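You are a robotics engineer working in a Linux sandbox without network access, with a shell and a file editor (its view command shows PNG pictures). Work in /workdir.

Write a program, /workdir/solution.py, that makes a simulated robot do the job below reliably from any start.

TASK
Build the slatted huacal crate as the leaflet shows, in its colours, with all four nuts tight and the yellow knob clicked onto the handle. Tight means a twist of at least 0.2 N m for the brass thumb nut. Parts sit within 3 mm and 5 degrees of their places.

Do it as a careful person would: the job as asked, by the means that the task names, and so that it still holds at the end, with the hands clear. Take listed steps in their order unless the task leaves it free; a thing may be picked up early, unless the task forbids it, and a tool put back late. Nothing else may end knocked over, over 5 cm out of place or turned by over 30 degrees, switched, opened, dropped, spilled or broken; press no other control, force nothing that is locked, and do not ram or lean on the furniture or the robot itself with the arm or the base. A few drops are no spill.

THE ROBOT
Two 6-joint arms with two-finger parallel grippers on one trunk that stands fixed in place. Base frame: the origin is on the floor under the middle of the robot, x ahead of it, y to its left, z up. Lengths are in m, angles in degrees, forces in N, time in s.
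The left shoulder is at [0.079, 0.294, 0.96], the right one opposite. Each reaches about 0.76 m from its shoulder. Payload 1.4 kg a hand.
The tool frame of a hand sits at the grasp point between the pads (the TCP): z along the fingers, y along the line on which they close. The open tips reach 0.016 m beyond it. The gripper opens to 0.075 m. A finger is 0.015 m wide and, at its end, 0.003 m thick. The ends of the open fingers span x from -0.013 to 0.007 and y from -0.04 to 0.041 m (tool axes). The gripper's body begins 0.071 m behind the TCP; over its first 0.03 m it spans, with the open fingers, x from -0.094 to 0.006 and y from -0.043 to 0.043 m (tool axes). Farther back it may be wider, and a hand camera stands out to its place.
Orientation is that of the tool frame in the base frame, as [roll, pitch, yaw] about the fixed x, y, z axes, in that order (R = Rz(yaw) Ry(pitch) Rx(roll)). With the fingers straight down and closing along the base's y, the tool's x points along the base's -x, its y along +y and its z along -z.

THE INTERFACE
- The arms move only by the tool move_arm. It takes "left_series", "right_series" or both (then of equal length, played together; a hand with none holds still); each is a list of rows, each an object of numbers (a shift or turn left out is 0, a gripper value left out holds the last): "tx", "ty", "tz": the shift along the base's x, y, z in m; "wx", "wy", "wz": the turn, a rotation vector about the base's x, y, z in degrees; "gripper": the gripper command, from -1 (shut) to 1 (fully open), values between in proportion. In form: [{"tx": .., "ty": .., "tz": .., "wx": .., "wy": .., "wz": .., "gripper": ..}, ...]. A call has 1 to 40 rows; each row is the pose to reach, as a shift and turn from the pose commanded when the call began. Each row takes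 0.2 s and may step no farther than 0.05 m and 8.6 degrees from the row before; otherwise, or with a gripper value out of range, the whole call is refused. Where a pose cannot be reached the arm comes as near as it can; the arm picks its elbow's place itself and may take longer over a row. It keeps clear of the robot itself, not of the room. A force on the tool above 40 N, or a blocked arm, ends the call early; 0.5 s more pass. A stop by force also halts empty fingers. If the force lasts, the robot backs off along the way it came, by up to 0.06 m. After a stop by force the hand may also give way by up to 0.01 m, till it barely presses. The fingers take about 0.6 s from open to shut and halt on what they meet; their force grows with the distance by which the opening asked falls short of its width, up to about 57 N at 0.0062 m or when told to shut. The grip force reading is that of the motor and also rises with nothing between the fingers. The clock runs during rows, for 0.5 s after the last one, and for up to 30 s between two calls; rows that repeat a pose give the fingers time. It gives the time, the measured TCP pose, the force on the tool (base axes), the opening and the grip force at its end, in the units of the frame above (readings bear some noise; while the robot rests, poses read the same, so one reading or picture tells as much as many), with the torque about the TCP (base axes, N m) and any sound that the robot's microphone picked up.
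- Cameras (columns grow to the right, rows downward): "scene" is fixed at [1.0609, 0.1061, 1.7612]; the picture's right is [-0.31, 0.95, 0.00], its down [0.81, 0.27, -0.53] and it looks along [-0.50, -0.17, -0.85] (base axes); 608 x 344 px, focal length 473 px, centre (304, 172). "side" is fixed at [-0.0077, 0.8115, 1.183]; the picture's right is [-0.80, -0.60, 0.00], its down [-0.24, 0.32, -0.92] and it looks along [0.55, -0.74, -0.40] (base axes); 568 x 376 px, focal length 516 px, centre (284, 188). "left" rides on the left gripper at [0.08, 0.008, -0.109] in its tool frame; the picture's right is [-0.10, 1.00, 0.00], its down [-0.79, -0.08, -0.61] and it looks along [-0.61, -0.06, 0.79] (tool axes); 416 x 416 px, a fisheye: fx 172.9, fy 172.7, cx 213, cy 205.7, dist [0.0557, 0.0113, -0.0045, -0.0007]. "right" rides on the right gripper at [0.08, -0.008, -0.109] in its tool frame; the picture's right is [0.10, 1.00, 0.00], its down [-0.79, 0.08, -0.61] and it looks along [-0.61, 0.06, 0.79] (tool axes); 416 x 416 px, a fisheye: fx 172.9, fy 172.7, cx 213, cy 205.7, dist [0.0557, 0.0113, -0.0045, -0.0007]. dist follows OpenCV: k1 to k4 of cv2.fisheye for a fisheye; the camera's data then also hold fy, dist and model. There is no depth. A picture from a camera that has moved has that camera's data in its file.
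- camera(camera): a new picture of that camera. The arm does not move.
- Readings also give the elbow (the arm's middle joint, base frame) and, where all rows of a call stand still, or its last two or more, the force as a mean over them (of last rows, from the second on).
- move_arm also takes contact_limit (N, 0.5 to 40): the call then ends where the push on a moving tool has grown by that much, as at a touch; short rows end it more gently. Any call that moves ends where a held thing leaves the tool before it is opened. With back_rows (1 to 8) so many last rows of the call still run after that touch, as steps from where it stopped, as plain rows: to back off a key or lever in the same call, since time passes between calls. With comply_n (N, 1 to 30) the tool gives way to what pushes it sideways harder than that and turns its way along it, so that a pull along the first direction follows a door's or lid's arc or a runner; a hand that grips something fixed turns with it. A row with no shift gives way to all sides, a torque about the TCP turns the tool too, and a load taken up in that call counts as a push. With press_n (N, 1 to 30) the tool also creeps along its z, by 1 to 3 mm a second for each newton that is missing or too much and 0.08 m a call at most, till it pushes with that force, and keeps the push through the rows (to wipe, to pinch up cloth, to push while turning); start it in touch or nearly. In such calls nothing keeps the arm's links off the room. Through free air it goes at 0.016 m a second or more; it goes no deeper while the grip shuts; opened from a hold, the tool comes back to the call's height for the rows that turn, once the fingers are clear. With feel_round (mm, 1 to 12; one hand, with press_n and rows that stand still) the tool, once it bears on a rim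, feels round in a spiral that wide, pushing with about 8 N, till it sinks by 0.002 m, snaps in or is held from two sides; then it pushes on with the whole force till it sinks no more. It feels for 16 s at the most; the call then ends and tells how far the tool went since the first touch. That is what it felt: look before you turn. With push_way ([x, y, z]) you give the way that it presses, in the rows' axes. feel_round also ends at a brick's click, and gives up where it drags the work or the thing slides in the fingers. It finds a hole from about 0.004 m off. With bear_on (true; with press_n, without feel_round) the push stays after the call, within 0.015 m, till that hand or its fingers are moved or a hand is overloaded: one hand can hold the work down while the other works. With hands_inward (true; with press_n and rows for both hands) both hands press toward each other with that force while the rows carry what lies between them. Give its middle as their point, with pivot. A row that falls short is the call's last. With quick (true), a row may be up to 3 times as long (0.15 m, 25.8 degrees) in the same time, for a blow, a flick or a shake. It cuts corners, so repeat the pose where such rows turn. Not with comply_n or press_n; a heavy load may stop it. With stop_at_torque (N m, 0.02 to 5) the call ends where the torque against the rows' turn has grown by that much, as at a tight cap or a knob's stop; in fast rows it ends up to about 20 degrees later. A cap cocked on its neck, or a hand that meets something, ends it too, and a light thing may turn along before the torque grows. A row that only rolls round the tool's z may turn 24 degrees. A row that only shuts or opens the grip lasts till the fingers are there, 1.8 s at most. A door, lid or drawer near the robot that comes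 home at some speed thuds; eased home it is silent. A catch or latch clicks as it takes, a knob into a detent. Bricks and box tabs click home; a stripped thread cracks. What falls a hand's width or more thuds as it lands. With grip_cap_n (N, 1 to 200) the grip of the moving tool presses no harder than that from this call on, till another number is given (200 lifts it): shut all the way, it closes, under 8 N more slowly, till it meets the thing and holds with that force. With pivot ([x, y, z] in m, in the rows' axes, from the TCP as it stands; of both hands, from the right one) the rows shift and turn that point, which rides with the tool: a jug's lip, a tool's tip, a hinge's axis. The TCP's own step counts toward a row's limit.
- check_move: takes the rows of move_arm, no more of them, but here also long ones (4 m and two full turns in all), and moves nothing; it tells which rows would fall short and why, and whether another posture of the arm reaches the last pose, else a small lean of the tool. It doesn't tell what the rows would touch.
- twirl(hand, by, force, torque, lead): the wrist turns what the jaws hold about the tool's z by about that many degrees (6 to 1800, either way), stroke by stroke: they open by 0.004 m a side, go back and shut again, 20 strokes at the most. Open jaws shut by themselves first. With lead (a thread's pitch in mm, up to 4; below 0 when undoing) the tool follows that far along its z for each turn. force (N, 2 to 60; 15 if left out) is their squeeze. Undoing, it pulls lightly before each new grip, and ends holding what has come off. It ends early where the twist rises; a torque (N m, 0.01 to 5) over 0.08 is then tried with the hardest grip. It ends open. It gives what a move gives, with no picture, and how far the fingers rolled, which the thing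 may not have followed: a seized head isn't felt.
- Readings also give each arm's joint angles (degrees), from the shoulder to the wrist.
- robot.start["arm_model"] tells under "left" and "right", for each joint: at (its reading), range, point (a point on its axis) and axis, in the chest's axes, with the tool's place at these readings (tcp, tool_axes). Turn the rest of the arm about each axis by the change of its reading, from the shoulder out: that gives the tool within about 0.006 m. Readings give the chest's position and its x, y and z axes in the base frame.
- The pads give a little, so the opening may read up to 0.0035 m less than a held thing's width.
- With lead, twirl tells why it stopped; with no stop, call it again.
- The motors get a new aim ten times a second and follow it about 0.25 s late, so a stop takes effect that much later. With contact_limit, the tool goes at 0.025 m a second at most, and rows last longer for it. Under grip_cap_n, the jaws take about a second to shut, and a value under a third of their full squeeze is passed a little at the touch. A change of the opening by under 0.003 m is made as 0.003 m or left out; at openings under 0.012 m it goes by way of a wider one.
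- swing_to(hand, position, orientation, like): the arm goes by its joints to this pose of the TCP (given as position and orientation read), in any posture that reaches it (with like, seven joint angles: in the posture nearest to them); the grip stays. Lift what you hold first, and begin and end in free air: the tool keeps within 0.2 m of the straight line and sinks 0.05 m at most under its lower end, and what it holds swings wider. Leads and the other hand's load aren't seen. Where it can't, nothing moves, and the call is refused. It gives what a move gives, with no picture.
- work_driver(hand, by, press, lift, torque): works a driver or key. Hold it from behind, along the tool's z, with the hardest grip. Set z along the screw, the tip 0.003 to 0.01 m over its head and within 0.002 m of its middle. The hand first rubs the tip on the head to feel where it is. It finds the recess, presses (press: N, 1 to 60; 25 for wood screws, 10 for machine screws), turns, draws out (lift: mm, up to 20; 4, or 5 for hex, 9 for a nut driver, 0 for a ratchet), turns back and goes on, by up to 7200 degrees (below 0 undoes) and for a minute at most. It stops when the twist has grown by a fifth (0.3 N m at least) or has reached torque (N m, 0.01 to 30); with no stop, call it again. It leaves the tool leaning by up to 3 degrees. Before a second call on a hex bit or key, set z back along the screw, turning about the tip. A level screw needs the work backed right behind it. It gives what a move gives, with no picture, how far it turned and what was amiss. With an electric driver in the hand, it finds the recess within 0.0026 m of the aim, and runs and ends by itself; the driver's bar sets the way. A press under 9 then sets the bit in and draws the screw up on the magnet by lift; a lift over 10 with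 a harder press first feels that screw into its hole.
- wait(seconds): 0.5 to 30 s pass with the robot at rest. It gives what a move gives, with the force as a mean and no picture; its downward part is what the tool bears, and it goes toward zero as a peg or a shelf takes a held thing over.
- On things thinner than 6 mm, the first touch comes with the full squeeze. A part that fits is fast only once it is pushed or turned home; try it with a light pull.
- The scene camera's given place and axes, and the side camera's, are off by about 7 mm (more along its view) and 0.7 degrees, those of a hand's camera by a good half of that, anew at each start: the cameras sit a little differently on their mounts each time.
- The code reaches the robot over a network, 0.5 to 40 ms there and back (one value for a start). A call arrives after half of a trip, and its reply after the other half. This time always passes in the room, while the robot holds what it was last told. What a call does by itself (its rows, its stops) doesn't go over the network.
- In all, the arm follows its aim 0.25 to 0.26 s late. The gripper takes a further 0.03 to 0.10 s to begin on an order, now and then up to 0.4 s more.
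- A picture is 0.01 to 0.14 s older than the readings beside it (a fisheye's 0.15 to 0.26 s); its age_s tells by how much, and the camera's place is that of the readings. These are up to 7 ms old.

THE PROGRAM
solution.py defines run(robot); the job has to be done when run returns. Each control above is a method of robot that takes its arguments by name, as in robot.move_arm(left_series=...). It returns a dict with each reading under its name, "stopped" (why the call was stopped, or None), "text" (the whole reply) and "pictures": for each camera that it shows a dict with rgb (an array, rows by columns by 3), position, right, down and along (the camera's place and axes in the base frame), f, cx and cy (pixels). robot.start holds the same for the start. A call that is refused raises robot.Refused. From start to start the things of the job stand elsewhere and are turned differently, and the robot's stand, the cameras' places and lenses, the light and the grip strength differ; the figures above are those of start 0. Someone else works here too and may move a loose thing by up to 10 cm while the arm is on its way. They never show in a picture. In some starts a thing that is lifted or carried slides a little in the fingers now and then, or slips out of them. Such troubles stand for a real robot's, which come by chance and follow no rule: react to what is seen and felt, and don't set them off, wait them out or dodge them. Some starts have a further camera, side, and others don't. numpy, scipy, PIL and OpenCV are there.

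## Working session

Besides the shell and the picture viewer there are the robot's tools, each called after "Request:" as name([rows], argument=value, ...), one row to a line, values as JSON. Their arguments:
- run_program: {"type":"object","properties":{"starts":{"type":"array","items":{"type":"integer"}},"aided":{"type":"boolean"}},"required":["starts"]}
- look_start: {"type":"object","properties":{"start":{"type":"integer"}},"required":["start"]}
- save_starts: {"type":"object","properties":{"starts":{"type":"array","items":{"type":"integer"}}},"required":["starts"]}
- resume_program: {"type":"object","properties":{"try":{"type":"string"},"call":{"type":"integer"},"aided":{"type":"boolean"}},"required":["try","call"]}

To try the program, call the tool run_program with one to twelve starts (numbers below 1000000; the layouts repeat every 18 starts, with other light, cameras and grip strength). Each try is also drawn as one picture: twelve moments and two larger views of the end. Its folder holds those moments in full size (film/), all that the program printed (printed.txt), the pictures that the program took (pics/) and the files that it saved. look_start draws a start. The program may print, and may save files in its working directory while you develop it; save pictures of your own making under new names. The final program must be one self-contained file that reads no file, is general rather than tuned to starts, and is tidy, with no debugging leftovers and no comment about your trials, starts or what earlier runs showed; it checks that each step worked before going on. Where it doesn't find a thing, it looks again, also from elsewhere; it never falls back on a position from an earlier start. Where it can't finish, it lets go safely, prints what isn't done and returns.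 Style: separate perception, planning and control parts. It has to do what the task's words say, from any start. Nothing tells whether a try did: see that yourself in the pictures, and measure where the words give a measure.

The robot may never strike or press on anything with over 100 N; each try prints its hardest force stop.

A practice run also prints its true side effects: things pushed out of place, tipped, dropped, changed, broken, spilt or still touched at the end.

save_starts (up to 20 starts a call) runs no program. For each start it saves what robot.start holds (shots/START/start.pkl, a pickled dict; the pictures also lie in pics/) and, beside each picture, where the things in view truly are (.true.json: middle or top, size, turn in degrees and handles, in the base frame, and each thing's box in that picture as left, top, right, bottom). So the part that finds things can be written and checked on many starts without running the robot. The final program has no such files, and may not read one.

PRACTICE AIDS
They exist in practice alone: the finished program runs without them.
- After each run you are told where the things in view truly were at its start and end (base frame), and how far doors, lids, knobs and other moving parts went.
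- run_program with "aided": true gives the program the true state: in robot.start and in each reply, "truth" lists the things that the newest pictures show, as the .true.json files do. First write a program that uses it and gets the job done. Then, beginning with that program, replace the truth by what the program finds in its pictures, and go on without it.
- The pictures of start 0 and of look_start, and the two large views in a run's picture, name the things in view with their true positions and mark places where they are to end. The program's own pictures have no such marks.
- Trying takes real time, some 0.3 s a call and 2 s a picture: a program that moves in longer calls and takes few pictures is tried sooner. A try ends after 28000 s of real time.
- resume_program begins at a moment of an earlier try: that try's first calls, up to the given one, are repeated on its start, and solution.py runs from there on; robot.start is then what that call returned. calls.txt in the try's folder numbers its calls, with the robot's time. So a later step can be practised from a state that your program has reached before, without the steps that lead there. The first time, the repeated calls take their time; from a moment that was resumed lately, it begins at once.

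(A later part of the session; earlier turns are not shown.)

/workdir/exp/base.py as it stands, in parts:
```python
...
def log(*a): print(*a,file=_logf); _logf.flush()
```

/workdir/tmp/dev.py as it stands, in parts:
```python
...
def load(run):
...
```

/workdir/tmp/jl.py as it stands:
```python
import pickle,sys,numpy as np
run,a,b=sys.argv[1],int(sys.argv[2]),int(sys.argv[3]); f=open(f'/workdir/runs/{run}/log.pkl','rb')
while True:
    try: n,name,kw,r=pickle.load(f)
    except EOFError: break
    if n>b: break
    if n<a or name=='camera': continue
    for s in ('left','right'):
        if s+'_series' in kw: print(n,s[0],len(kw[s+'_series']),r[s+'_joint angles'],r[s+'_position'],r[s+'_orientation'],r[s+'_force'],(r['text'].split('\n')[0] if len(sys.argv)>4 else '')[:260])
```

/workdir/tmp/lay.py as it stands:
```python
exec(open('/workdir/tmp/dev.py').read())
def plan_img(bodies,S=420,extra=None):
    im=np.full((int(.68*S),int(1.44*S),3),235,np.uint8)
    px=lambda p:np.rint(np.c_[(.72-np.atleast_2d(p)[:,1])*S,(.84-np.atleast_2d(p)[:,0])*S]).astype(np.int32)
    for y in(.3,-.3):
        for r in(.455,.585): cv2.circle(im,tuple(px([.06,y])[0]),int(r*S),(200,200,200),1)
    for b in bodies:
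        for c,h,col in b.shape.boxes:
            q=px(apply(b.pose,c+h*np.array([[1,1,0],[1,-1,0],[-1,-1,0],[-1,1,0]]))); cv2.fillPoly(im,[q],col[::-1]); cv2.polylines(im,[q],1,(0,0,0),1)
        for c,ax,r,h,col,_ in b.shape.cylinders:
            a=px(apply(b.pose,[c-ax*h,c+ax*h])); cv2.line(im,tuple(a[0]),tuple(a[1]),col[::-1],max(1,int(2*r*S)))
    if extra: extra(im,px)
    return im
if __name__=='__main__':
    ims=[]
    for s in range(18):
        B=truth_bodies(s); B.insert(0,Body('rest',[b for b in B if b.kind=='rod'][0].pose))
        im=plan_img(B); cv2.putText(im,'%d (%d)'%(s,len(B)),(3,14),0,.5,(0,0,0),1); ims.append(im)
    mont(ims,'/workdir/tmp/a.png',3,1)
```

```bash
cd /workdir && python3 tmp/jl.py 031_start73 1164 1164 x; python3 - <<'E'
import pickle
for run,ns in (('031_start73',(1164,1181)),):
    f=open(f'/workdir/runs/{run}/log.pkl','rb')
    while True:
        try: n,name,kw,r=pickle.load(f)
        except EOFError: break
        if n in ns: print(n,r['text'][:900]); print()
E
grep -n "SETBACK" runs/031_start76/dev.txt; tail -22 runs/031_start76/dev.txt | cut -c1-200
```

```text
1164 l 11 [37.6, 33.5, 0.0, 69.4, 57.3, 96.5, 16.6] [0.4284, 0.0248, 0.9434] [179.7, 20.8, 160.1] [5.4, 2.9, 1.7] time_s: 1859.4
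1164 time_s: 1859.4
left_position: [0.4284, 0.0248, 0.9434]
left_orientation: [179.7, 20.8, 160.1]
left_force: [5.4, 2.9, 1.7]
left_torque: [-0.28, 0.29, 0.08]
left_grip_width: 0.0357
left_grip_force: 0.1
left_joint angles: [37.6, 33.5, 0.0, 69.4, 57.3, 96.5, 16.6]
left_elbow: [0.1908, 0.1988, 1.18]
left hand out of reach, approached as far as the arm can: row 6 (row 6: the arm would meet the other arm; short by 0.015 m and 1.0 degrees)
right_position: [0.3842, -0.0423, 0.8982]
right_orientation: [179.0, 31.4, -118.9]
right_force: [-2.2, -2.6, 1.6]
right_torque: [0.51, -0.56, 0.01]
right_grip_width: 0.0329
right_grip_force: 59.0
right_joint angles: [35.2, 17.1, 0.0, 106.1, 28.4, 75.9, -22.6]
right_elbow: [0.1403, -0.2439, 1.212]
left joints allow a turn about the tool's z of: [0.0, -80.0]
chest position: [0.0002, 0.0001, 0.9598]
chest axes: [[1.0, 0.0, 0.0], [0.0, 1.0, 0.0], [0.0, 0.0, 1.0]]

1181 time_s: 1881.3
left_position: [0.3545, 0.0607, 0.9303]
left_orientation: [-178.3, 16.9, 171.2]
left_force: [-1.3, 6.8, 0.0]
left_torque: [-0.4, -0.05, 0.06]
left_grip_width: 0.0357
left_grip_force: 0.1
left_joint angles: [38.9, 18.2, 0.0, 94.1, 52.2, 96.9, 29.0]
left_elbow: [0.1399, 0.2361, 1.2109]
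left hand out of reach, approached as far as the arm can: row 13 (row 13: the arm would meet the other arm; short by 0.025 m and 2.0 degrees)
right_position: [0.3846, -0.0428, 0.8972]
right_orientation: [178.8, 31.1, -119.3]
right_force: [-2.1, -1.5, 5.7]
right_torque: [-0.1, -0.36, -0.04]
right_grip_width: 0.0329
right_grip_force: 58.6
right_joint angles: [35.1, 17.4, 0.0, 105.9, 28.6, 76.0, -22.4]
right_elbow: [0.141, -0.2431, 1.2118]
left joints allow a turn about the tool's z of: [0.0, -90.0]
chest position: [-0.0, 0.0002, 0.9598]
chest axes: [[1.0, 0.0, 0.0002], [0.0, 1.0, -0.0001], [-0.0

668:SETBACK 1289 the floor part is not where it was
721:SETBACK 1460 the left arm was stopped: out of reach
727:SETBACK 1476 the left arm was stopped: out of reach
733:SETBACK 1492 the left arm was stopped: out of reach
739:SETBACK 1507 the left arm was stopped: out of reach
745:SETBACK 1523 the left arm was stopped: out of reach
751:SETBACK 1539 the left arm was stopped: out of reach
757:SETBACK 1555 the left arm was stopped: out of reach
hold right 0.0331
tighten left [-0.095  0.062  0.114]
SETBACK 1507 the left arm was stopped: out of reach
== step call 1510 cpu 151 t 2322.9
    look 1513 [ 0.2 -0.7 -0. ] 0.14  *flo345/734
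    look 1515 [0.1 0.  0. ] 0.16  *flo311/725
hold right 0.0331
tighten left [-0.095  0.062  0.114]
SETBACK 1523 the left arm was stopped: out of reach
== step call 1526 cpu 153 t 2342.7
    look 1529 [0.2 0.2 0. ] 0.21  *flo563/1187
    look 1532 [0.1 0.2 0.1] 0.1  *flo446/987
hold right 0.0331
tighten left [-0.095  0.062  0.114]
SETBACK 1539 the left arm was stopped: out of reach
== step call 1542 cpu 155 t 2364.3
    look 1545 [ 0.  -0.3  0.3] 0.14  *flo331/712
    look 1548 [-0.1  0.  -0. ] 0.13  *flo321/719
hold right 0.0331
tighten left [-0.095  0.062  0.114]
SETBACK 1555 the left arm was stopped: out of reach
== end call 1561
```

```bash
cd /workdir && cat src/g_plan.py
```

```text
# --------------------------------------------------------------------------------------
# Planning: room for the hand
# --------------------------------------------------------------------------------------

JOINT_MARGIN, WELL_BENT = math.radians(5), math.radians(38)
CLEARANCES = ((0.002, 0.0), (0.006, 0.004), (0.014, 0.012))
SHOULDER_BAR = ((0.0, -0.46), (0.168, 0.46), 0.87)
HOVER = 0.045


class Setback(Exception):
    """A step didn't go as planned. Looking again and planning anew may mend it."""


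def spread(a, b, spacing):
    a, b = np.asarray(a, float), np.asarray(b, float)
    return np.linspace(a, b, 1 + math.ceil(norm(b - a) / spacing))


@functools.lru_cache(None)
def hand_points(opening):
    """Points on the underside of the hand, and which of the clearances each one needs."""
    finger = np.array([(7, 23, -60), (7, 11, -26), (7, 6.3, -14), (7, 2.8, 6), (7, 1, 14), (4.5, 0.5, 16),
                       (-5, 0.5, 16),
                       (-14, 2.8, 6), (-31, 6.3, -14), (-41, 11, -26), (-56, 19, -44), (-94, 23, -56)]) / 1000
    outer = np.vstack([spread(a, b, 0.005) for a, b in zip(finger, finger[1:])])
    points = fingers(np.vstack([spread(p * (1, 0, 1), p, 0.007) for p in outer]), opening)
    for y in np.linspace(-0.045, 0.045, 10):
        points.append(spread((-0.094, y, -0.06), (0.008, y, -0.06), 0.009))
        points += [spread((x, y, -0.069), (x, y, -0.087), 0.009) for x in (-0.094, 0.008)]
    for a in np.arange(16) * math.pi / 8:
        x, y = 0.031 * math.cos(a) - 0.044, 0.031 * math.sin(a)
        points.append(spread((x, y, -0.09), (x, y, -0.2), 0.01))
    for y in (-0.008, 0.008):
        points.append(spread((-0.015, 0, -0.107), (0.075, y, -0.107), 0.007))
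        points.append(np.mgrid[-1:2, -1:2, -1:2].reshape(3, -1).T * 0.011 @ rot_y(-0.66).T + (0.086, y, -0.117))
    points = np.vstack(points)
    return points, (points[:, 2] < -0.012).astype(int)


def outline_points(shape):
    """Points along all edges of a shape and under its cylinders."""
    below = [spread(c - half * axis, c + half * axis, 0.006) - r * UP * (1 - abs(axis[2]))
             for c, axis, r, half, *_ in shape.cylinders]
    return np.vstack([shape.edges[::2, :3], *below])


class Room:
    """Heights of all that stands on the table, widened by each of the clearances."""

    def __init__(self, scene, without=(), more=()):
        heights = height_map([b for b in scene.bodies if b not in without] + list(more))
        heights[scene.clutter] = np.maximum(heights[scene.clutter], 0.2)
        rows, columns = cells(SHOULDER_BAR[:2])
        heights[slice(*rows), slice(*columns)] = SHOULDER_BAR[2] - TABLE_Z
        self.heights = np.array([cv2.dilate(heights, disc(aside)) + TABLE_Z + above for aside, above in CLEARANCES])

    def clear(self, poses, points, levels):
        p = np.einsum('...ij,nj->...ni', poses[..., :3, :3], points, optimize=True) + poses[..., None, :3, 3]
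        return (p[..., 2] >= self.heights[(np.minimum(levels, len(CLEARANCES) - 1), *cells(p))]).all(-1)

    def fits_hand(self, poses, opening, roomier=0):
        points, levels = hand_points(round(opening, 3))
        return self.clear(poses, points, levels + roomier)


def backed(poses, distance):
    """Tool poses drawn back, between straight up and along the fingers."""
    poses = np.array(poses)
    poses[..., :3, 3] += distance * unit(UP - poses[..., :3, 2])
    return poses


def reach_costs(model, poses):
    """Zero for poses well within the arm's range, more near those at which it has just failed, infinite outside its range."""
    margin = model.margin(poses)
    shunned = sum(np.exp(-(((poses - T) * (2, 2, 2, 25)) ** 2).sum((-2, -1))) for T in model.troubles)
    return np.where(margin > JOINT_MARGIN, np.maximum(0, 1 - margin / 0.4) + 1.5 * shunned, np.inf)


def first_in_range(model, poses, start):
    """The first of the poses that is within the arm's range, or else hardly nearer to its end than the start is."""
    margins = model.margin(np.array(poses))
    return next((T for least in (JOINT_MARGIN / 2, model.margin(start) - 0.03)
                 for T, margin in zip(poses, margins) if margin > least), None)


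def raised(model, T, height):
    """The nearest pose within reach that is at least this high and turned the same way."""
    outward, lift = rot_z(model.bearing(T[:3, 3]))[:, 0], UP * max(0.0, height - T[2, 3])
    return first_in_range(model, [shifted(T, outward * shift + lift)
                                  for shift in sorted(np.arange(-0.16, 0.1, 0.02), key=abs)], T)


def plan_route(hand, room, goal, opening):
    """The corners of the lowest way to the goal that keeps the hand and its load clear."""
    model, start = hand.model, hand.tool
    if model.margin(goal) < 0:
        raise Setback('a pose is out of reach')
    load = [apply(hold, outline_points(body.shape)) for body, hold in hand.load]

    def blocked(A, B, roomier):
        path = model.swing(A, B, 0.008)
        clear = room.fits_hand(path, opening, roomier)
        for points in load:
            clear &= room.clear(path, points, min(roomier, 1) * 2)
        return np.sum(~clear)

    options = []
    for height in np.arange(0.79, 1.04, 0.02):
        up, down = raised(model, start, height), raised(model, goal, height)
        if up is not None and down is not None and not blocked(up, down, 2):
            options.append((blocked(start, up, 0) + blocked(down, goal, 0), len(options), [up, down, goal]))
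            if options[-1][0] == 0:
                break
    if not options:
        raise Setback('there is no free way')
    return min(options)[2]


# --------------------------------------------------------------------------------------
# Planning: grasps
# --------------------------------------------------------------------------------------

TIP_CORNERS = np.array([(0.007, 0, 0.014), (0.0045, 0, 0.016), (-0.005, 0, 0.016)])
PAD = np.array([0.0, 0.0, 0.010])
LEANS = (0, 10, 18, 25, 32, 39, 45)


class Grasps:
    """Ways to hold one kind of part: tool poses in its frame, its width there, and a cost for each."""

    def __init__(self, rows):
        self.poses, self.widths, self.costs = (np.array(column) for column in zip(*rows))

    @staticmethod
    def at(x, low, heading, lean):
        """The pads meet the part at x, and the fingertips end this high over its underside."""
        T = hand_pose((0, 0, 0), heading, lean)
        return shifted(T, (x, 0, 0) - apply(T, PAD) * (1, 1, 0) + UP * (low - apply(T, TIP_CORNERS)[:, 2].min()))


def bar_grasps(half, extra_cost=0.0):
    offsets = np.r_[-half - 0.003, np.arange(0.062 - half, -half + 0.008, -0.014), np.arange(0.076 - half, 0.02, 0.014)]
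    return [(Grasps.at(end * s, 0.002, 90 - 90 * end, lean), SLAT_W, extra_cost + 8 * abs(s) + abs(lean - 20) / 100)
            for end in (1, -1) for s in offsets for lean in LEANS]


def round_grasps(width, low, leans):
    return [(Grasps.at(0, low, heading, lean), width, abs(lean) / 100) for heading in range(0, 360, 15)
            for lean in leans]


def kit_grasps():
    grasps = {kind: bar_grasps(POST_X) for kind in ('red', 'white', 'green')}
    grasps['short'] = bar_grasps(POST_Y)
    grasps['blue'] = [(Grasps.at(0, LUG_TOP - 0.026, heading, lean), LUG_W if heading % 180 else LUG_T,
                       abs(lean - 15) / 100)
                      for heading in (0, 90, 180, 270) for lean in LEANS]
    grasps['nut'] = round_grasps(2 * NUT_R, 0.002, LEANS)
    grasps['knob'] = round_grasps(2 * KNOB_R, 0.0045, (-38, -30, -22) + LEANS)
    grasps['rest'] = [(Grasps.at(x * (REST_L - REST_BLOCK) / 2, 0.003, heading, lean), REST_W, abs(lean - 15) / 100)
                      for x in (1, -1) for heading in (0, 180) for lean in LEANS]
    grasps['rod'] = [(Grasps.at((HEAD_L - ROD_L) / 2 - 0.006, ROD_Z - 0.008, 0, lean), 2 * HEAD_R, abs(lean - 39) / 30)
                     for lean in LEANS]
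    return {kind: Grasps(rows) for kind, rows in grasps.items()}


def fallen_grasps(kind, tipped):
    """Grasps from which the hand can turn a fallen part about its x axis: a slat by banking, the others by leaning."""
    if kind == 'blue':
        y, low, width = -0.038, 0.003, LUG_W
    elif kind in ROUND:
        y, low, width = *((-0.002, 0.005) if tipped == 1 else (0, 0.002)), 2 * (NUT_R if kind == 'nut' else KNOB_R)
    else:
        return Grasps([(Grasps.at(x, 0.012, heading, lean), SLAT_H, 8 * abs(x) + abs(lean - 18) / 100)
                       for x in (0, 0.03, -0.03) for heading in (0, 180) for lean in LEANS[::2]])
    return Grasps([(shifted(Grasps.at(0, low, heading, lean), (0, y, 0)), width, abs(lean - 15) / 200)
                   for heading in (90, 270) for lean in (-38, -32, 0, 18, 32, 39, 45)])


GRASPS = kit_grasps()
FALLEN_GRASPS = {key: fallen_grasps(*key) for key in FALLEN}
PLAY_NARROW, PLAY_WIDE = 0.009, 0.016


def grasps_of(body):
    return FALLEN_GRASPS[body.kind, body.tipped] if body.tipped else GRASPS[body.kind]


def grasp_costs(model, room, poses, widths):
    """What it costs to bring the open fingers to each of these tool poses; infinite where they can't get there."""
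    costs = np.maximum(reach_costs(model, poses), reach_costs(model, backed(poses, HOVER)))
    for width in set(widths):
        chosen = np.flatnonzero(np.isfinite(costs) & (widths == width))
        way = np.array([backed(poses[chosen], d) for d in (0, 0.015, 0.03, HOVER)])
        costs[chosen[~room.fits_hand(way, width + PLAY_NARROW).all(0)]] = np.inf
        costs[chosen] += 0.5 * ~room.fits_hand(way[0], width
                                               + PLAY_WIDE) + 0.3 * ~room.fits_hand(way[1], width + PLAY_WIDE, 1)
    return costs


def pick_costs(hand, scene, body):
    grasps = grasps_of(body)
    riders = scene.of_kind('rod') if body.kind == 'rest' else []
    costs = grasp_costs(hand.model, Room(scene, [body] + riders), body.pose @ grasps.poses, grasps.widths)
    return costs + grasps.costs + 5 * max(0.0, hand.model.distance(body.position) - 0.5)


def lowest_release(model, room, seat, grasp, width):
    """How far above its seat a slat held like this has to be let go, and the cost of the way there."""
    top = TABLE_Z + POST_TOP - seat[2, 3]
    lifts = np.r_[np.arange(0, top, 0.003), top + 0.012, top + 0.025]
    poses = np.array([shifted(seat @ grasp, UP * lift) for lift in lifts])
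    cost = reach_costs(model, poses[[0, -1]]).max()
    if not np.isfinite(cost):
        return 0.0, cost
    blocked = np.flatnonzero(~room.fits_hand(poses, width + PLAY_NARROW))
    drop = lifts[blocked[-1]] + 0.003 if len(blocked) else 0.0
    return drop, cost + 40 * drop if drop < min(0.035, top - 0.02) or not len(blocked) else np.inf


NUT_GRIP = Grasps.at(0, 0.004, 0, 18)
NUT_SEATS = [pose(post + UP * (POST_TOP - THREAD)) for post in POSTS]
STARTED_NUTS = [shifted(seat, NUT_TRAVEL * UP) for seat in NUT_SEATS]


def plan_stroke(model, crate, seat, grasp):
    """Places of a nut, 4 degrees apart, in the longest clockwise turn that the arm can make with this grasp."""
    middle = model.bearing(apply(crate.pose, seat[:3, 3])) - yaw_of(crate.pose)
    places = np.array([seat @ pose(rotation=rot_z(middle + a)) for a in np.radians(np.arange(120, -121, -4))])
    joints = model.joints(np.array([pose(lift * UP) @ crate.pose @ places @ grasp for lift in (0, THREAD + 0.012)]))
    reached = ((model.chain.margin(joints) > 0.8 * JOINT_MARGIN) & (joints[..., 2] > WELL_BENT)).all(0)
    runs = [list(run) for good, run in itertools.groupby(range(len(places)), reached.__getitem__) if good]
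    return places[max(runs, key=len, default=[])]


ROD_SEATS = [turn @ pose((ROD_L / 2 - HEAD_L - LUG_FACE, 0, EYE_HEIGHT - ROD_Z)) for turn in (np.eye(4), HALF_TURN)]
KNOB_SEAT = inv(ROD_SEATS[0]) @ pose((LUG_FACE, 0, EYE_HEIGHT), [(0, 0, 1), (0, -1, 0), (1, 0, 0)])
SPIGOT = ROD_L - HEAD_L - 2 * LUG_FACE
LUG_GRIPS = [place @ turn @ Grasps.at(0, LUG_TOP - 0.02, 90, lean)
             for place in slat_places(len(LAYERS) - 1) for turn in (np.eye(4), HALF_TURN) for lean in (18, 25, 32)]


def sliding_cost(model, seat, kind, hold, length):
    """What it costs to bring a part to its seat along its axis from this far away."""
    back = leads(kind)[1][:, 2]
    return reach_costs(model, np.array([seat @ pose(gap * back) @ inv(hold)
                                        for gap in np.linspace(0, length, 5)])).max()


def round_hold(grasp):
    """The pose of a round part in the tool's frame, turned about its own axis to face as the hand does."""
    return inv(grasp) @ pose(rotation=rot_z(math.atan2(-grasp[0, 1], grasp[1, 1])))


def plan_lug_grasp(hand, scene):
    """A tool pose, in the crate's frame, that takes the nearer lug from outside."""
    poses = scene.crate.pose @ np.array(LUG_GRIPS)
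    costs = np.maximum(reach_costs(hand.model, poses), reach_costs(hand.model, backed(poses, HOVER)))
    costs += [10 * hand.model.distance(T[:3, 3]) + T[2, 0] for T in backed(poses, HOVER)]
    if not np.isfinite(costs.min()):
        raise Setback('the crate is out of reach')
    return LUG_GRIPS[costs.argmin()]


# --------------------------------------------------------------------------------------
# Planning: places to put things down
# --------------------------------------------------------------------------------------

def free_spots(scene, body, without, reserved):
    """Poses on the table at which the body would lie clear of everything and outside the reserved area."""
    taken = (height_map([b for b in scene.bodies if b not in without]) > 0) | scene.clutter | reserved
    taken = cv2.dilate(taken.astype(np.uint8), disc(0.02)) | cv2.dilate((~scene.table).astype(np.uint8), disc(0.014))
    footprint = np.vstack([apply(inv(body.pose) @ b.pose, outline_points(b.shape)) for b in without])
    footprint = np.unique(np.round(footprint * (1, 1, 0) / 0.004), axis=0) * 0.004
    x, y = np.mgrid[0.22:0.64:0.02, -0.64:0.65:0.02].reshape(2, -1)
    centres = np.column_stack([x, y, np.full(len(x), TABLE_Z)])
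    centres = centres[taken[cells(centres)] == 0]
    spots = []
    for yaw in np.arange(24) * math.pi / 12:
        R = rot_z(yaw)
        spots += [pose(p, R) for p in centres[~taken[cells(centres[:, None] + footprint @ R.T)].any(1)]]
    return np.array(spots).reshape(-1, 4, 4)


def later_room(scene, crate_pose):
    """The room once the crate is built, give or take a little, and the loose parts are gone."""
    shape = Shape()
    shape.box((0, 0, 0.08), (2 * POST_X + 0.05, 2 * POST_Y + 0.05, 0.16), 'wood')
    return Room(scene, scene.bodies, [Body('floor', crate_pose, shape.done())])


def boxed_in(hands, room, body):
    """Whether no hand can get at a part."""
    grasps = grasps_of(body)
    return not any(np.isfinite(grasp_costs(hand.model, room, body.pose @ grasps.poses, grasps.widths)).any()
                   for hand in hands)


def plan_relay(scene, hands, body, wanted, reserved, later=None):
    """A hand, a grasp and a spot, so that afterwards one of the wanted (hand, tool pose, width) can take the body.

    Where there is no such spot, one that is nearer to a hand that is wanted."""
    grasps = grasps_of(body)
    moved = [body] + (scene.of_kind('rod') if body.kind == 'rest' else [])
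    room, spots = Room(scene, moved), free_spots(scene, body, moved, reserved)
    if not len(spots):
        return None
    homes = np.array([hand.model.chain.base[:2] + (0.34, 0) for hand in {hand for hand, _, _ in wanted}])
    away = norm(spots[:, None, :2, 3] - homes, axis=2).min(1)
    onward = np.array([reach_costs(hand.model, spots @ T) for hand, T, _ in wanted])
    must_leave = reserved[cells(apply(body.pose, body.shape.edges[:, :3]))].any() or later is not None
    progress = must_leave | (away < norm(body.position[:2] - homes, axis=1).min() - 0.04)
    worth = np.minimum(onward.min(0),
                       np.where(progress, 5, np.inf)) + 3 * away + norm(spots[:, :2, 3] - body.position[:2], axis=1)
    options = []
    for hand in hands:
        costs = pick_costs(hand, scene, body)
        for g in np.argsort(costs)[:8]:
            total = costs[g] + worth + reach_costs(hand.model, spots @ grasps.poses[g])
            options += [(total[s], hand, g, s) for s in np.argsort(total)[:300] if np.isfinite(total[s])]
    for _, hand, g, s in sorted(options, key=lambda option: option[0]):
        needs = [(room, hand, grasps.poses[g], grasps.widths[g])]
        if np.isfinite(onward[:, s].min()):
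            needs += [(r, *wanted[onward[:, s].argmin()]) for r in (room, later) if r]
        if all(np.isfinite(grasp_costs(h.model, r, (spots[s] @ T)[None], np.array([w]))[0]) for r, h, T, w in needs):
            return hand, g, spots[s]
    return None


def plan_inspection(scene, hands, body):
    """A hand and its pose for a look at a fallen part from close above, or None."""
    room, options = Room(scene), []
    for hand in hands:
        bearing, least = math.degrees(hand.model.bearing(body.position)), 0.055 if body.kind in ROUND else 0.13
        for lift, turn, lean in itertools.product((0, 0.03, 0.06, 0.1), (0, 30, -30, 60, -60), (5, 18, 32, 45)):
            T = hand_pose(body.position * (1, 1, 0) + (TABLE_Z + least + lift) * UP, bearing + turn, lean)
            cost = reach_costs(hand.model, T) + 10 * lift + abs(turn) / 200 + abs(lean - 15) / 100 + hand.model.distance(body.position)
            if np.isfinite(cost) and room.fits_hand(T, 0.04, 1):
                options.append((cost + (hand.load != []) * 10, hand, T))
    return min(options, key=lambda option: option[0])[1:] if options else None


def releases(body, grasp, width):
    """Poses over a spot in which a fallen part, held like this, is turned so far that it drops on its next side, with costs."""
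    points, levels = hand_points(round(width + PLAY_NARROW, 3))
    is_slat = body.kind in LAYERS[:-1]
    angles = (60, -60, 52, -52) if is_slat else (83, -83, 77, -77) if body.tipped == 2 else (-83, -77, -70)
    for angle in angles:
        T = tipped_over(body.shape, math.radians(angle))
        lift = max(0.0, 0.001 - (apply(T @ grasp, points)[:, 2] - np.array(CLEARANCES)[levels, 1]).min())
        if lift < (0.002 if is_slat else 0.005):
            yield shifted(T, lift * UP), (90 - abs(angle)) / 15 + 100 * lift


def righting_takers(hands, body):
    """The hands, tool poses and widths with which a fallen part can be turned."""
    grasps = grasps_of(body)
    return [(hand, T, width) for hand in hands
            for T, width in zip(grasps.poses, grasps.widths) if any(releases(body, T, width))]


def plan_righting(scene, hands, body, reserved):
    """A hand, the fallen part's pose as it is to be taken, a grasp, and its pose when it is let go; or None."""
    grasps, room = grasps_of(body), Room(scene, [body])
    lying = np.array([body.pose @ pose(rotation=rot_z(a))
                      for a in np.radians(np.arange(0, 360, 15 if body.tipped == 2 else 360))])
    spots = free_spots(scene, body, [body], reserved)
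    spots = spots[np.argsort(norm(spots[:, :3, 3] - body.position, axis=1))[:6000]]
    options = []
    for hand, (g, grasp) in itertools.product(hands, enumerate(grasps.poses)):
        costs = grasps.costs[g] + grasp_costs(hand.model, room, lying @ grasp, np.full(len(lying), grasps.widths[g]))
        worth = 3 * norm(spots[:, :2, 3] - hand.model.chain.base[:2] - (0.34, 0),
                         axis=1) + norm(spots[:, :3, 3] - body.position, axis=1)
        for release, cost in releases(body, grasp, grasps.widths[g]) if np.isfinite(costs.min()) else ():
            total = costs.min() + cost + worth + reach_costs(hand.model, spots @ release @ grasp)
            options += [(total[s], hand, lying[costs.argmin()], g, spots[s] @ release)
                        for s in np.argsort(total)[:200] if np.isfinite(total[s])]
    for _, hand, T, g, goal in sorted(options, key=lambda option: option[0]):
        if grasp_costs(hand.model, room, (goal @ grasps.poses[g])[None], grasps.widths[[g]])[0] < np.inf:
            return hand, T, g, goal
    return None


def plan_crate_move(scene, hands, reserved):
    """A hand, its grasp on the handle and a pose to the left or right at which the crate is out of the reserved area."""
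    crate, options = scene.crate, []
    taken = cv2.dilate((height_map(scene.loose) > 0).astype(np.uint8), disc(0.01)) > 0
    taken |= scene.clutter | (cv2.dilate(scene.table.astype(np.uint8), disc(0.03)) == 0)
    for way in (1, -1):
        for shift in np.arange(0.02, 0.4, 0.01):
            goal = shifted(crate.pose, (0, way * shift, 0))
            under = cells(apply(goal, DECK_OUTLINE))
            if taken[under].any():
                break
            if not reserved[under].any():
                for hand, heading, lean in itertools.product(hands, (0, 180), (0, 10, 18)):
                    grasp = Grasps.at(0, EYE_HEIGHT - 0.009, heading, lean)
                    poses = np.array([crate.pose @ grasp, goal @ grasp])
                    options.append((5 * shift + reach_costs(hand.model, np.r_[poses, backed(poses, HOVER)]).max(),
                                    hand, grasp, goal))
                break
    cost, *move = min(options, key=lambda option: option[0], default=[np.inf])
    if not np.isfinite(cost):
        raise Setback('the crate cannot be moved aside')
    return move


# --------------------------------------------------------------------------------------
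# Planning: dragging things over the table
# --------------------------------------------------------------------------------------

POST_GRIP_Z = 0.078


def dragged(states, handles, shifts, gyration, steps=8):
    """States (x, y, yaw) that a thing passes when a point of it is pulled straight and it turns freely about that point."""
    x, y, yaw = np.moveaxis(np.asarray(states, float), -1, 0)
    r = (handles[..., 0] + 1j * handles[..., 1]) * np.exp(1j * yaw)
    point, step = x + 1j * y + r, (shifts[..., 0] + 1j * shifts[..., 1]) / steps
    path = []
    for _ in range(steps):
        turn = (r.conjugate() * step).imag / (gyration ** 2 + np.abs(r) ** 2)
        point, r, yaw = point + step, r * np.exp(1j * turn), yaw + turn
        path.append(np.stack([(point - r).real, (point - r).imag, yaw], -1))
    return np.stack(path, -2)


def rim(half_length, half_width):
    corners = [(half_length, half_width, 0), (-half_length, half_width, 0), (-half_length, -half_width, 0),
               (half_length, -half_width, 0)]
    return np.vstack([spread(a, b, 0.018) for a, b in zip(corners, corners[1:] + corners[:1])])


DECK_OUTLINE = rim(POST_X + DECK_RIM, POST_Y + DECK_RIM)


def station_miss(states, station):
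    """How far the floor is from its station, in units of what is allowed."""
    return np.maximum(norm(states[..., :2] - station[:2], axis=-1) / 0.012,
                      np.abs(wrap(states[..., 2] - station[2], math.pi)) / 0.09)


def plan_floor_strokes(scene, hands, station):
    """Series of pulls at the posts that bring the floor to its station, best first: (post, shift, states passed) each."""
    in_the_way = cv2.dilate((height_map(scene.loose) > 0).astype(np.float32), disc(0.004))
    in_the_way += 30 * (scene.clutter | ~scene.table)
    bases = np.array([hand.model.chain.base[:2] for hand in hands])
    post, angle, length = (a.ravel() for a in np.meshgrid(range(4), np.arange(24) * math.pi / 12,
                                                          (0.012, 0.025, 0.04, 0.06, 0.09, 0.12, 0.16)))
    shifts = length[:, None] * np.column_stack([np.cos(angle), np.sin(angle)])
    beam, done = [(0.0, state_of(scene.crate.pose), [])], []
    for _ in range(6):
        options = []
        for spent, state, strokes in beam:
            paths = dragged(state, POSTS[post], shifts, 0.1)
            start = placed(state, POSTS)[post]
            reach = np.maximum(*(norm(p[:, None] - bases, axis=2) for p in (start, start + shifts))).min(1)
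            cost = spent + 1 + 3 * length + 30 * np.maximum(reach - 0.53, 0) + np.where(reach > 0.58, np.inf, 0)
            cost += 0.1 * in_the_way[cells(placed(paths[:, 1::2], DECK_OUTLINE))].sum((1, 2))
            ends = paths[:, -1]
            left = 25 * norm(ends[:, :2] - station[:2], axis=1) + 2.5 * np.abs(wrap(ends[:, 2] - station[2], math.pi))
            options += [(cost[k] + left[k], cost[k], ends[k], strokes + [(post[k], shifts[k], paths[k])])
                        for k in np.argsort(cost + left)[:40]]
        options.sort(key=lambda option: option[0])
        done += [o for o in options if station_miss(o[2], station) < 0.7]
        distinct = {tuple(np.round(o[2] / (0.015, 0.015, 0.12))): o
                    for o in options[::-1] if station_miss(o[2], station) >= 0.7}
        beam = [o[1:] for o in sorted(distinct.values(), key=lambda option: option[0])[:25]]
    return [o[3] for o in sorted(done, key=lambda option: option[0]) + options if np.isfinite(o[0])]


def plan_post_pull(scene, hands, post, shift, states):
    """A hand and its tool pose at the post, from where it can make this pull."""
    point = apply(scene.crate.pose, POSTS[post] + UP * POST_GRIP_Z)
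    without_post = cv2.circle(np.ones(MAP_SIZE, np.uint8), tuple(int(c) for c in cells(point)[::-1]), 12, 0, -1) == 0
    rooms = [Room(scene), Room(scene, [scene.crate], [Body('floor', pose_of(states[-1]))])]
    rooms[0].heights[:, without_post] = TABLE_Z + DECK_TOP
    rooms[1].heights[:, np.roll(without_post, np.rint(shift / MAP_CELL).astype(int), (0, 1))] = TABLE_Z + DECK_TOP
    options = []
    for hand in hands:
        bearing = math.degrees(hand.model.bearing(point + np.r_[shift, 0] / 2))
        turns = [(turn, lean) for turn in (0, 20, -20, 40, -40, 60, -60) for lean in (15, 25, 35)]
        poses = np.array([hand_pose(point, bearing + turn, lean) for turn, lean in turns])
        costs = np.array([abs(turn) / 200 + abs(lean - 25) / 100 for turn, lean in turns]) + hand.model.distance(point)
        for room, moved in zip(rooms, (poses, poses + pose(np.r_[shift, 0]) - np.eye(4))):
            costs += grasp_costs(hand.model, room, moved, np.full(len(poses), 0.02))
        options.append((costs.min(), hand, poses[costs.argmin()]))
    cost, hand, T = min(options, key=lambda option: option[0])
    return (hand, T) if np.isfinite(cost) else None


def plan_finger_drag(scene, hands, body):
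    """A hand, its tool pose with the shut fingertips in a hole of a far slat, and a pull that brings the slat nearer."""
    room = Room(scene, [body])
    half = body.shape.holes[0][0][0]
    outline = rim(half + SLAT_END, SLAT_W / 2)
    options = []
    for hand, end in itertools.product(hands, (half, -half)):
        point = apply(body.pose, (end, 0, SLAT_H))
        bearing = hand.model.bearing(point)
        for lean, roll, turn in itertools.product((25, 35, 45, 52, 60), (0, 60, -60, 90, -90), (0, 20, -20)):
            R = hand_pose(point, math.degrees(bearing) + turn, lean)[:3, :3] @ rot_z(math.radians(roll))
            corners = TIP_CORNERS @ R.T
            T = pose(point - corners[corners[:, 2].argmin()], R)
            cost = float(reach_costs(hand.model, T)) + lean / 100 + abs(roll) / 200 + abs(turn) / 100
            if np.isfinite(cost) and room.fits_hand(np.array([shifted(T, -0.004 * UP), backed(T, 0.02),
                                                              backed(T, HOVER)]), 0.0).all():
                options.append((cost + 3 * hand.model.distance(point), hand, end, T))
    if not options:
        return None
    _, hand, end, T = min(options, key=lambda option: option[0])
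    angle, length = (a.ravel() for a in np.meshgrid(hand.model.bearing(T[:3, 3]) + np.radians(np.arange(110, 251, 10)),
                                                    np.arange(0.04, 0.17, 0.02)))
    shifts = length[:, None] * np.column_stack([np.cos(angle), np.sin(angle)])
    paths = dragged(state_of(body.pose), np.array([end, 0]), shifts, half / 2)
    crowding = (room.heights[2][cells(placed(paths, outline))] > TABLE_Z + 0.02).mean(2)
    grasps = GRASPS[body.kind]
    costs = 3 * length + 3 * crowding.mean(1) + 10 * crowding[:, -1]
    for k, shift in enumerate(shifts):
        way = line(T, shifted(T, np.r_[shift, 0]), 0.01, 1)
        poses = pose_of(paths[k, -1]) @ grasps.poses
        if room.fits_hand(way, 0.0).all() and np.isfinite(reach_costs(hand.model, way).max()):
            costs[k] += min(3 + 10 * hand.model.distance(way[-1, :3, 3]),
                            (grasps.costs + grasp_costs(hand.model, room, poses, grasps.widths)).min())
        else:
            costs[k] = np.inf
    k = costs.argmin()
    return (hand, T, np.r_[shifts[k], 0], paths[k, -1]) if np.isfinite(costs[k]) else None
```

```bash
cd /workdir && cat tmp/dev.py | head -60; cat tmp/mock.py; n=$(grep -n "SETBACK" runs/031_start86/dev.txt | sed -n 4p | cut -d: -f1); sed -n "$((n-22)),\$p" runs/031_start86/dev.txt | cut -c1-200 | head -120
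```

```text
import pickle, glob, json, sys, time, os
os.environ.setdefault('OPENBLAS_NUM_THREADS','1')
for f in sorted(glob.glob('/workdir/src/[a-z]_*.py')): exec(compile(open(f).read(),f,'exec'))
sys.path.insert(0,'/workdir/tmp'); from mont import mont
np.set_printoptions(precision=3,suppress=True,linewidth=170)
def load(run):
    out=[]; f=open(f'/workdir/runs/{run}/log.pkl','rb')
    while True:
        try: out.append(pickle.load(f))
        except EOFError: break
    files=sorted(glob.glob(f'/workdir/runs/{run}/pics/*.png')); cams={}
    for p in files: cams.setdefault(p.split('_')[-1][:-4],[]).append(p)
    last=None
    for e in out:
        n,name,kw,r=e[:4]
        if 'left_position' in r: last=r
        r['last']=last
        for c,p in r.get('pictures',{}).items():
            if 'png' in p: p['rgb']=cv2.imdecode(p['png'],1)
            else: p['file']=cams[c].pop(0); p['rgb']=cv2.imread(p['file'])[...,::-1]
    return out
def rp(r,side): return pose(r[side+'_position'],Rotation.from_euler('xyz',r[side+'_orientation'],degrees=True).as_matrix())
def truth_bodies(s):
    th={}
    for f in glob.glob(f'/workdir/shots/{s%18}/pics/*.true.json'):
        for t in json.load(open(f))['things']: th[(t['name'],tuple(t['centre']))]=t
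    out=[]
    for t in th.values():
        k={'huacal':'floor','wooden':'rod'}.get(t['name'].split()[0],t['name'].split()[0]); yaw=t['yaw']-(90 if k=='rod' else 0)
        out.append(Body(k,pose([*t['centre'][:2],TABLE_Z],rot_z(np.radians(yaw)))))
    return out
def draw(view,E,s=3,box=None):
    im=cv2.resize(np.clip(view.rgb[...,::-1],0,255).astype(np.uint8),None,fx=s,fy=s,interpolation=cv2.INTER_CUBIC)
    if E is not None and len(E.owner):
        uv=view.pixels(E.points()); m=np.abs(E.equations()[0]) if hasattr(E,'found') else np.zeros(len(uv))
        for i,p in enumerate(uv):
            ok=(E.found[i] and m[i]<1) if hasattr(E,'found') else True
            cv2.circle(im,tuple(np.rint(((p+.5)*s-.5)*4).astype(int)),4,(255,0,255) if ok else (0,255,255),-1,cv2.LINE_AA,2)
    if box is not None: im=im[int(box[1]*s):int(box[3]*s),int(box[0]*s):int(box[2]*s)]
    return im
def crude_mask(v):
    dark=(v.rgb.max(2)<75)&(np.ptp(v.rgb,axis=2)<22); dark[:172]=0; dark[:, :90]=0; dark[:,345:]=0
    dark=cv2.morphologyEx(dark.astype(np.uint8),cv2.MORPH_OPEN,np.ones((3,3))); dark[272:,90:345]=1
    v.usable[cv2.dilate(dark,np.ones((5,5)))>0]=0
def log(*a): print(*a)
class _R:
    n=0; start={'time_s':0}
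def state(run,n):
    exec(open('/workdir/exp/run2.py').read().split('_run, _step')[0],globals())
    return load_state(_R(),f'/workdir/runs/{run}/state_{n}.pkl')
def view_at(L,n,hand):
    e=[e for e in L if e[0]==n][0]; hand.reading=e[3]['last']
    v=View(e[3]['pictures'][hand.side]); v.pose=hand.tool@hand.mount; hide_gripper(v,hand.tool,hand.opening); return v
def wire(im,v,body,s,box,col):
    p,_,_=edge_points(body,v.pose[:3,3])
    for u in v.pixels(apply(body.pose,p)): cv2.circle(im,tuple(np.rint(((u-box[:2]+.5)*s-.5)*4).astype(int)),5,col,-1,cv2.LINE_AA,2)
exec(open('/workdir/tmp/dev.py').read())
LOG=[]; import re
def log(*a):
    if not str(a[0]).startswith('    '): LOG.append(a)
class MH(Hand):
    force=torque=np.zeros(3)
    def __init__(s,side):
        s.side=side; s.model=ArmModel(side); s.load=[]; s.shut=False; s.lag=np.zeros(6); s.reading={'time_s':0,'stopped':None,'text':''}; s.w=0; s.aim=None; s.robot=type("R",(),dict(camera=lambda s,**k:0,n=0))(); s.mount=pose((.08,0,-.109))
        s.reading[side+'_force']=np.zeros(3)
    def _read_pose(s): return s.aim
    opening=property(lambda s:s.w)
    def _send(s,aims,opening=None,**kw):
        for a in aims:
            if s.model.chain.margin(s.model.chain.inverse(a))<-.02: LOG.append(('LIMIT',s.side,np.degrees(s.model.chain.inverse(a)).round())); break
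        s.aim=aims[-1]; s.reading['time_s']+=len(aims)*.2+.5; s.carry(s.load)
        if opening is not None: s.w=opening or (getattr(s,'next_w',0) if 'grip_cap_n' in kw else 0)
        s.reading['stopped']='torque' if 'stop_at_torque' in kw else None
        return True
class MW(Worker):
    def pick(s,hand,body,g): hand.next_w=grasps_of(body).widths[g]-.002; super().pick(hand,body,g)
    def pull_floor(s,hand,*a): hand.next_w=.006; super().pull_floor(hand,*a)
    def stroke(s,hand,*a): hand.next_w=.025; return super().stroke(hand,*a)
    def hold_crate(s,hand,*a): hand.next_w=.032; return super().hold_crate(hand,*a)
    def click_on(s,hand,*a): s.other(hand).next_w=.022; return super().click_on(hand,*a)
    def move_crate(s,hand,*a): hand.next_w=.011; return super().move_crate(hand,*a)
press_together=lambda *a:True; tip_shift=lambda *a:np.zeros(3)
Scene.look=lambda s,h,f=None:None; is_absent=lambda *a:False
def mock_job(sc,H):
    J=Job(H,sc); J.worker=MW(H,sc); return J
def scene_of(s):
    d=pickle.load(open('/workdir/tmp/scenes.pkl','rb'))[s]; H=[MH('left'),MH('right')]
    for h,e in zip(H,d['errors']): h.model.set_errors(e); h.aim=h._nominal(mirrored(h,*PARK))
    return Scene([Body(k,T) for k,T in d['bodies']],d['table'],d['other']),H
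def brief(a):
    if a[0]=='pick': return '%s:%s(%d,%d)'%(a[1][0],a[2],a[5]*1e3,a[6])
    if a[0]=='put': return '>%.2f,%.2f'%tuple(a[3][:2])
    if a[0]=='pull': return 'PULL%s%d'%(a[1][0],np.linalg.norm(a[3])*100)
    if a[0]=='drag': return 'DRAG%s-%s%d'%(a[1][0],a[2],np.linalg.norm(a[4])*100)
    if a[0]=='crate': return 'CRATE%s%.2f'%(a[1][0],a[2][1])
    if a[0]=='thread': return '#'
    if a[0] in('nut','run down','tighten','hold','rod','knob'): return a[0].upper()[:4].strip()+a[1][0]+(str(a[3]) if a[0]=='nut' else '')
    return ' '.join(map(str,a))
if __name__=='__main__':
    exec(open('/workdir/tmp/lay.py').read().split("if __name__")[0].split('\n',1)[1]); ims=[]
    for s in map(int,sys.argv[1:]):
        sc,H=scene_of(s); J=mock_job(sc,H); LOG.clear(); t=time.time(); ims.append(plan_img(sc.bodies)); shown=False
        try:
            for k in range(80):
                if not J.step(): break
                if sc.crate.parts and not shown: ims.append(plan_img(sc.bodies)); shown=True
        except Setback as e: LOG.append(('SETBACK',e))
        if not shown: ims.append(plan_img(sc.bodies))
        ims.append(plan_img(sc.bodies))
        print(s,'cpu %.0f robot %.0f'%(time.time()-t,sum(h.reading['time_s'] for h in H)),re.sub(r'[lr]:(short|red|white|green|blue)\S+ #','#',' '.join(map(brief,LOG))).replace('# ','#').replace('l:nut(0,18) NUTl','N'))
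    mont(ims,'/workdir/tmp/a.png',3,.8)
    look 791 [ 0.  -1.3  0.9] 0.59  *flo353/671
    stroke 216 w 0.0258 [-2.9  1.5  0.5] [-0.08 -0.11  0.05]  [403.9  28.9 -83.7] 1175.8 
    look 799 [ 0.   0.5 -0.4] 0.66  *flo348/684
    stroke 215 w 0.0262 [ 1.  -0.1 -0.3] [ 0.03 -0.01  0.02]  [404.1  29.1 -83.8] 1189.4 
    look 806 [ 0.1 -1.1  0.5] 0.55  *flo337/672
    stroke 216 w 0.0243 [-4.1  1.6  0. ] [-0.13 -0.15  0.09]  [405.6  30.5 -83.7] 1204.2 
    look 813 [ 0.1 -0.4  0.3] 0.47  *flo333/672
    stroke 216 w 0.0251 [-3.9  1.4  0.6] [-0.01 -0.02  0.04]  [406.1  30.  -83.6] 1218.3 
    look 820 [-0.  -0.3  0.2] 0.5  *flo330/669
    stroke 216 w 0.0258 [-1.8  1.1  0.5] [-0.07 -0.06  0.07]  [406.   30.  -83.7] 1232.0 
    look 827 [ 0.  -0.3  0.2] 0.53  *flo324/675
    stroke 216 w 0.0262 [-1.   0.8 -0.1] [0.03 0.07 0.03]  [406.3  30.3 -83.7] 1246.5 
    look 834 [ 0.2 -0.2  0.2] 0.73  *flo327/684
    stroke 29 w 0.0247 [ 2.   0.9 -0.6] [-0.06  0.13 -0.06] stopped in row 5 (left hand): the torque grew by the amount  [407.8  29.7 -83.6] 1255.6 
    lift 0.0001552216353269998
== step call 839 cpu 66 t 1257.6
pick right nut [ 0.381 -0.278  0.74 ] grasp 0.0 18.0 True t 947.0
    look 842 [ 0.6  3.3 -0.7] 0.16  flo9/14 *nut42/55
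    look 845 [0. 0. 0.] 0.0  flo0/0 *nut32/55
    at [-0.2 -1.4 -0.9]
    width 0.0255 0.026
nut right [ 0.095 -0.062  0.114] 53 t 1275.8
SETBACK 855 the right arm was stopped: stopped in row 15 (right hand): the held thing left the tool; the commanded pose is now the measured one
  lost nut
      refound floor [0.4053 0.0179 0.74  ] [array([0.394 , 0.0238, 0.74  ])]
    look 857 [ 0.1 -0.2 -0.2] 0.22  flo421/902
      found nut [ 0.3764 -0.1268  0.74  ] tipped 2 unsure True
== step call 858 cpu 68 t 1282.9
pick left nut [0.465 0.373 0.74 ] grasp 0.0 18.0 True t 1261.4
    look 861 [ 0.1 -0.3 -0.1] 0.02  flo45/62 *nut31/55
    look 863 [ 0.1 -0.2  0.2] 0.01  flo21/31 *nut31/55
    at [-0.   0.1 -0.2]
    width 0.0243 0.026
nut left [-0.095 -0.062  0.114] 53 t 1300.3
    look 875 [ 0.1  0.9 -0.9] 0.57  *flo449/932
      load 0.88 [-1.4 -0.  -0. ] [ 0. -0. -0.]
    over [-0.  -3.  19.5]
    look 878 [ 0.4 -0.5  0.1] 0.75  *flo408/873
      load 0.75 [0.5 0.1 0. ] [-0.  0.  0.]
    over [ 1.6 -0.7  3.4]
    look 881 [ 0.2 -0.6  0.2] 0.69  *flo405/872
      load 0.69 [ 0.2 -0.1  0. ] [ 0.  0. -0.]
    over [-0.6  0.3 -0.3]
    peck [0. 5.] [-0.2  5.2  2.2] [0.4 0.6 5. ]
    look 888 [ 0.1 -0.6  0.3] 0.68  *flo422/895
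      slipped from 0.56
      load 0.81 [-2.1 -0.   1.7] [-0. -0.  0.]
    peck [0. 0.] [-0.6 -1.1  1.7] [0.1 0.4 8.1]
    peck [1.3 0. ] [-0.4 -1.4  1.7] [ 1.9 -1.4  6.5]
    peck [-1.3  0. ] [-2.1 -0.1 -3.3] [0.8 0.  2.6]
    turned [ 1.5 -0.8  8.8] [-0.6  0.9  1.4] [-0.01  0.06  0.04]
== step call 904 cpu 71 t 1352.8
run down left [-0.095 -0.062  0.114]
    look 908 [-0.  -0.6  0.2] 0.72  *flo472/913
    look 911 [ 0.2  0.2 -0.2] 0.6  *flo446/890
    look 917 [ 0.3 -0.8  0.2] 0.84  *flo379/834
    stroke 215 w 0.0243 [-2.4  1.7  0.5] [-0.13 -0.07  0.03]  [401.3  26.9 -83.7] 1382.2 
    look 925 [0.1 0.1 0.1] 0.65  *flo357/816
    stroke 216 w 0.0255 [-1.   0.3  0.2] [-0.08 -0.08  0.06]  [401.3  26.1 -84.1] 1397.3 
    look 933 [ 0.2 -0.1  0.2] 0.62  *flo359/836
    stroke 216 w 0.0262 [-0.5  1.   0. ] [-0.01 -0.03  0.06]  [402.1  24.8 -84.1] 1411.8 
    look 941 [ 0.2 -0.4  0.1] 0.61  *flo353/835
    stroke 216 w 0.0247 [ 1.3 -0.7 -0.1] [-0.07 -0.05  0.01]  [403.3  25.3 -83.8] 1426.5 
    look 948 [ 0.2  0.1 -0.1] 0.62  *flo335/836
    stroke 215 w 0.0247 [ 1.  -1.4  0.1] [0.08 0.06 0.05]  [404.3  25.  -83.9] 1441.0 
    look 955 [ 0.2  0.5 -0.3] 0.45  *flo311/828
    stroke 215 w 0.0251 [ 1.7 -0.8  0.2] [0.04 0.06 0.07]  [405.3  24.5 -83.6] 1454.3 
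    look 962 [ 0.2  0.1 -0.3] 0.51  *flo306/838
    stroke 215 w 0.0258 [-1.7  0.8 -0.4] [0.07 0.   0.06]  [406.6  25.6 -83.5] 1469.8 
    look 970 [ 0.5 -1.6  1. ] 0.77  *flo323/821
    stroke 216 w 0.0262 [ 1.4 -0.9  0. ] [-0.09  0.02  0.02]  [405.7  24.8 -84.4] 1486.4 
    look 979 [ 0.1 -0.1 -0.1] 0.72  *flo332/835
    stroke 215 w 0.0243 [-3.3  0.3 -0.7] [-0.15 -0.2   0.08]  [406.5  25.  -84.5] 1503.9 
    look 988 [ 0.2 -0.4  0.2] 0.83  *flo315/814
    stroke 16 w 0.0251 [-0.5  1.5 -0.9] [-0.15 -0.08  0.02] stopped in row 3 (left hand): the torque grew by the amount  [407.6  24.9 -84.2] 1513.7 
    lift 0.00020746897685443858
== step call 995 cpu 78 t 1515.7
inspect nut [ 0.3764 -0.1268  0.74  ] right
    look 998 [-0.9  1.  -0.6] 0.07  flo165/294
      found nut [ 0.3793 -0.1241  0.74  ] tipped 0 unsure False
== step call 998 cpu 79 t 1522.2
pick right nut [ 0.379 -0.124  0.74 ] grasp 0.0 39.0 True t 1522.2
    look 1000 [-0.5 -0.6  0.7] 0.07  flo104/222 *nut28/53
    look 1003 [-0.   0.8 -0.6] 0.11  flo81/171 *nut25/52
    at [ 0.4  0.  -0.4]
    width 0.0239 0.026
nut right [ 0.095 -0.062  0.114] 46 t 1535.9
SETBACK 1013 the right arm was stopped: stopped in row 4 (right hand): the held thing left the tool; the commanded pose is now the measured one
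  lost nut
    look 1015 [-0.4  0.4 -0.1] 0.15  flo344/672
      found nut [ 0.3828 -0.187   0.74  ] tipped 2 unsure False
== step call 1016 cpu 80 t 1540.4
pick right nut [ 0.383 -0.187  0.74 ] grasp 0.0 45.0 True t 1540.4
    look 1018 [ 0.1  1.2 -0.1] 0.06  flo135/202 *nut54/66
    look 1021 [-0.1  0.3 -0.2] 0.02  flo68/125 *nut43/70
    at [0.6 1.1 0.5]
    width 0.0239 0.026
put right nut [ 0.398 -0.307  0.753] -15.0
    look 1031 [0.1 0.3 1.4] 0.1  flo0/0
inspect nut [ 0.3966 -0.3071  0.74  ] right
    look 1039 [ 0.1  1.1 -1. ] 0.04  flo143/319
      found nut [ 0.3985 -0.3002  0.74  ] tipped 1 unsure False
== step call 1039 cpu 82 t 1569.4
pick right nut [ 0.399 -0.3    0.74 ] grasp 0.0 32.0 True t 1569.4
    look 1041 [ 0.5 -0.6 -1. ] 0.06  flo22/105 *nut23/34
    look 1043 [-0.7 -0.3 -1. ] 0.06  flo29/56 *nut24/35
    at [ 0.1 -0.5  0. ]
    width 0.0239 0.026
put right nut [ 0.403 -0.294  0.746] 150.0
    look 1053 [-0.4 -1.7 -0.6] 0.06  flo327/573
inspect nut [ 0.4051 -0.2936  0.74  ] right
    look 1061 [-0.5 -0.5 -1.1] 0.07  flo131/318
      found nut [ 0.3977 -0.306   0.74  ] tipped 0 unsure False
== step call 1061 cpu 84 t 1602.7
pick right nut [ 0.398 -0.306  0.74 ] grasp 0.0 18.0 True t 1602.7
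    look 1063 [0.2 0.4 0.7] 0.06  flo147/344 *nut33/55
    look 1066 [-0.3  0.1 -0.8] 0.04  flo157/313 *nut29/55
    at [-1.8  0.1  0.2]
    width 0.0255 0.026
nut right [ 0.095 -0.062  0.114] 53 t 1615.3
```

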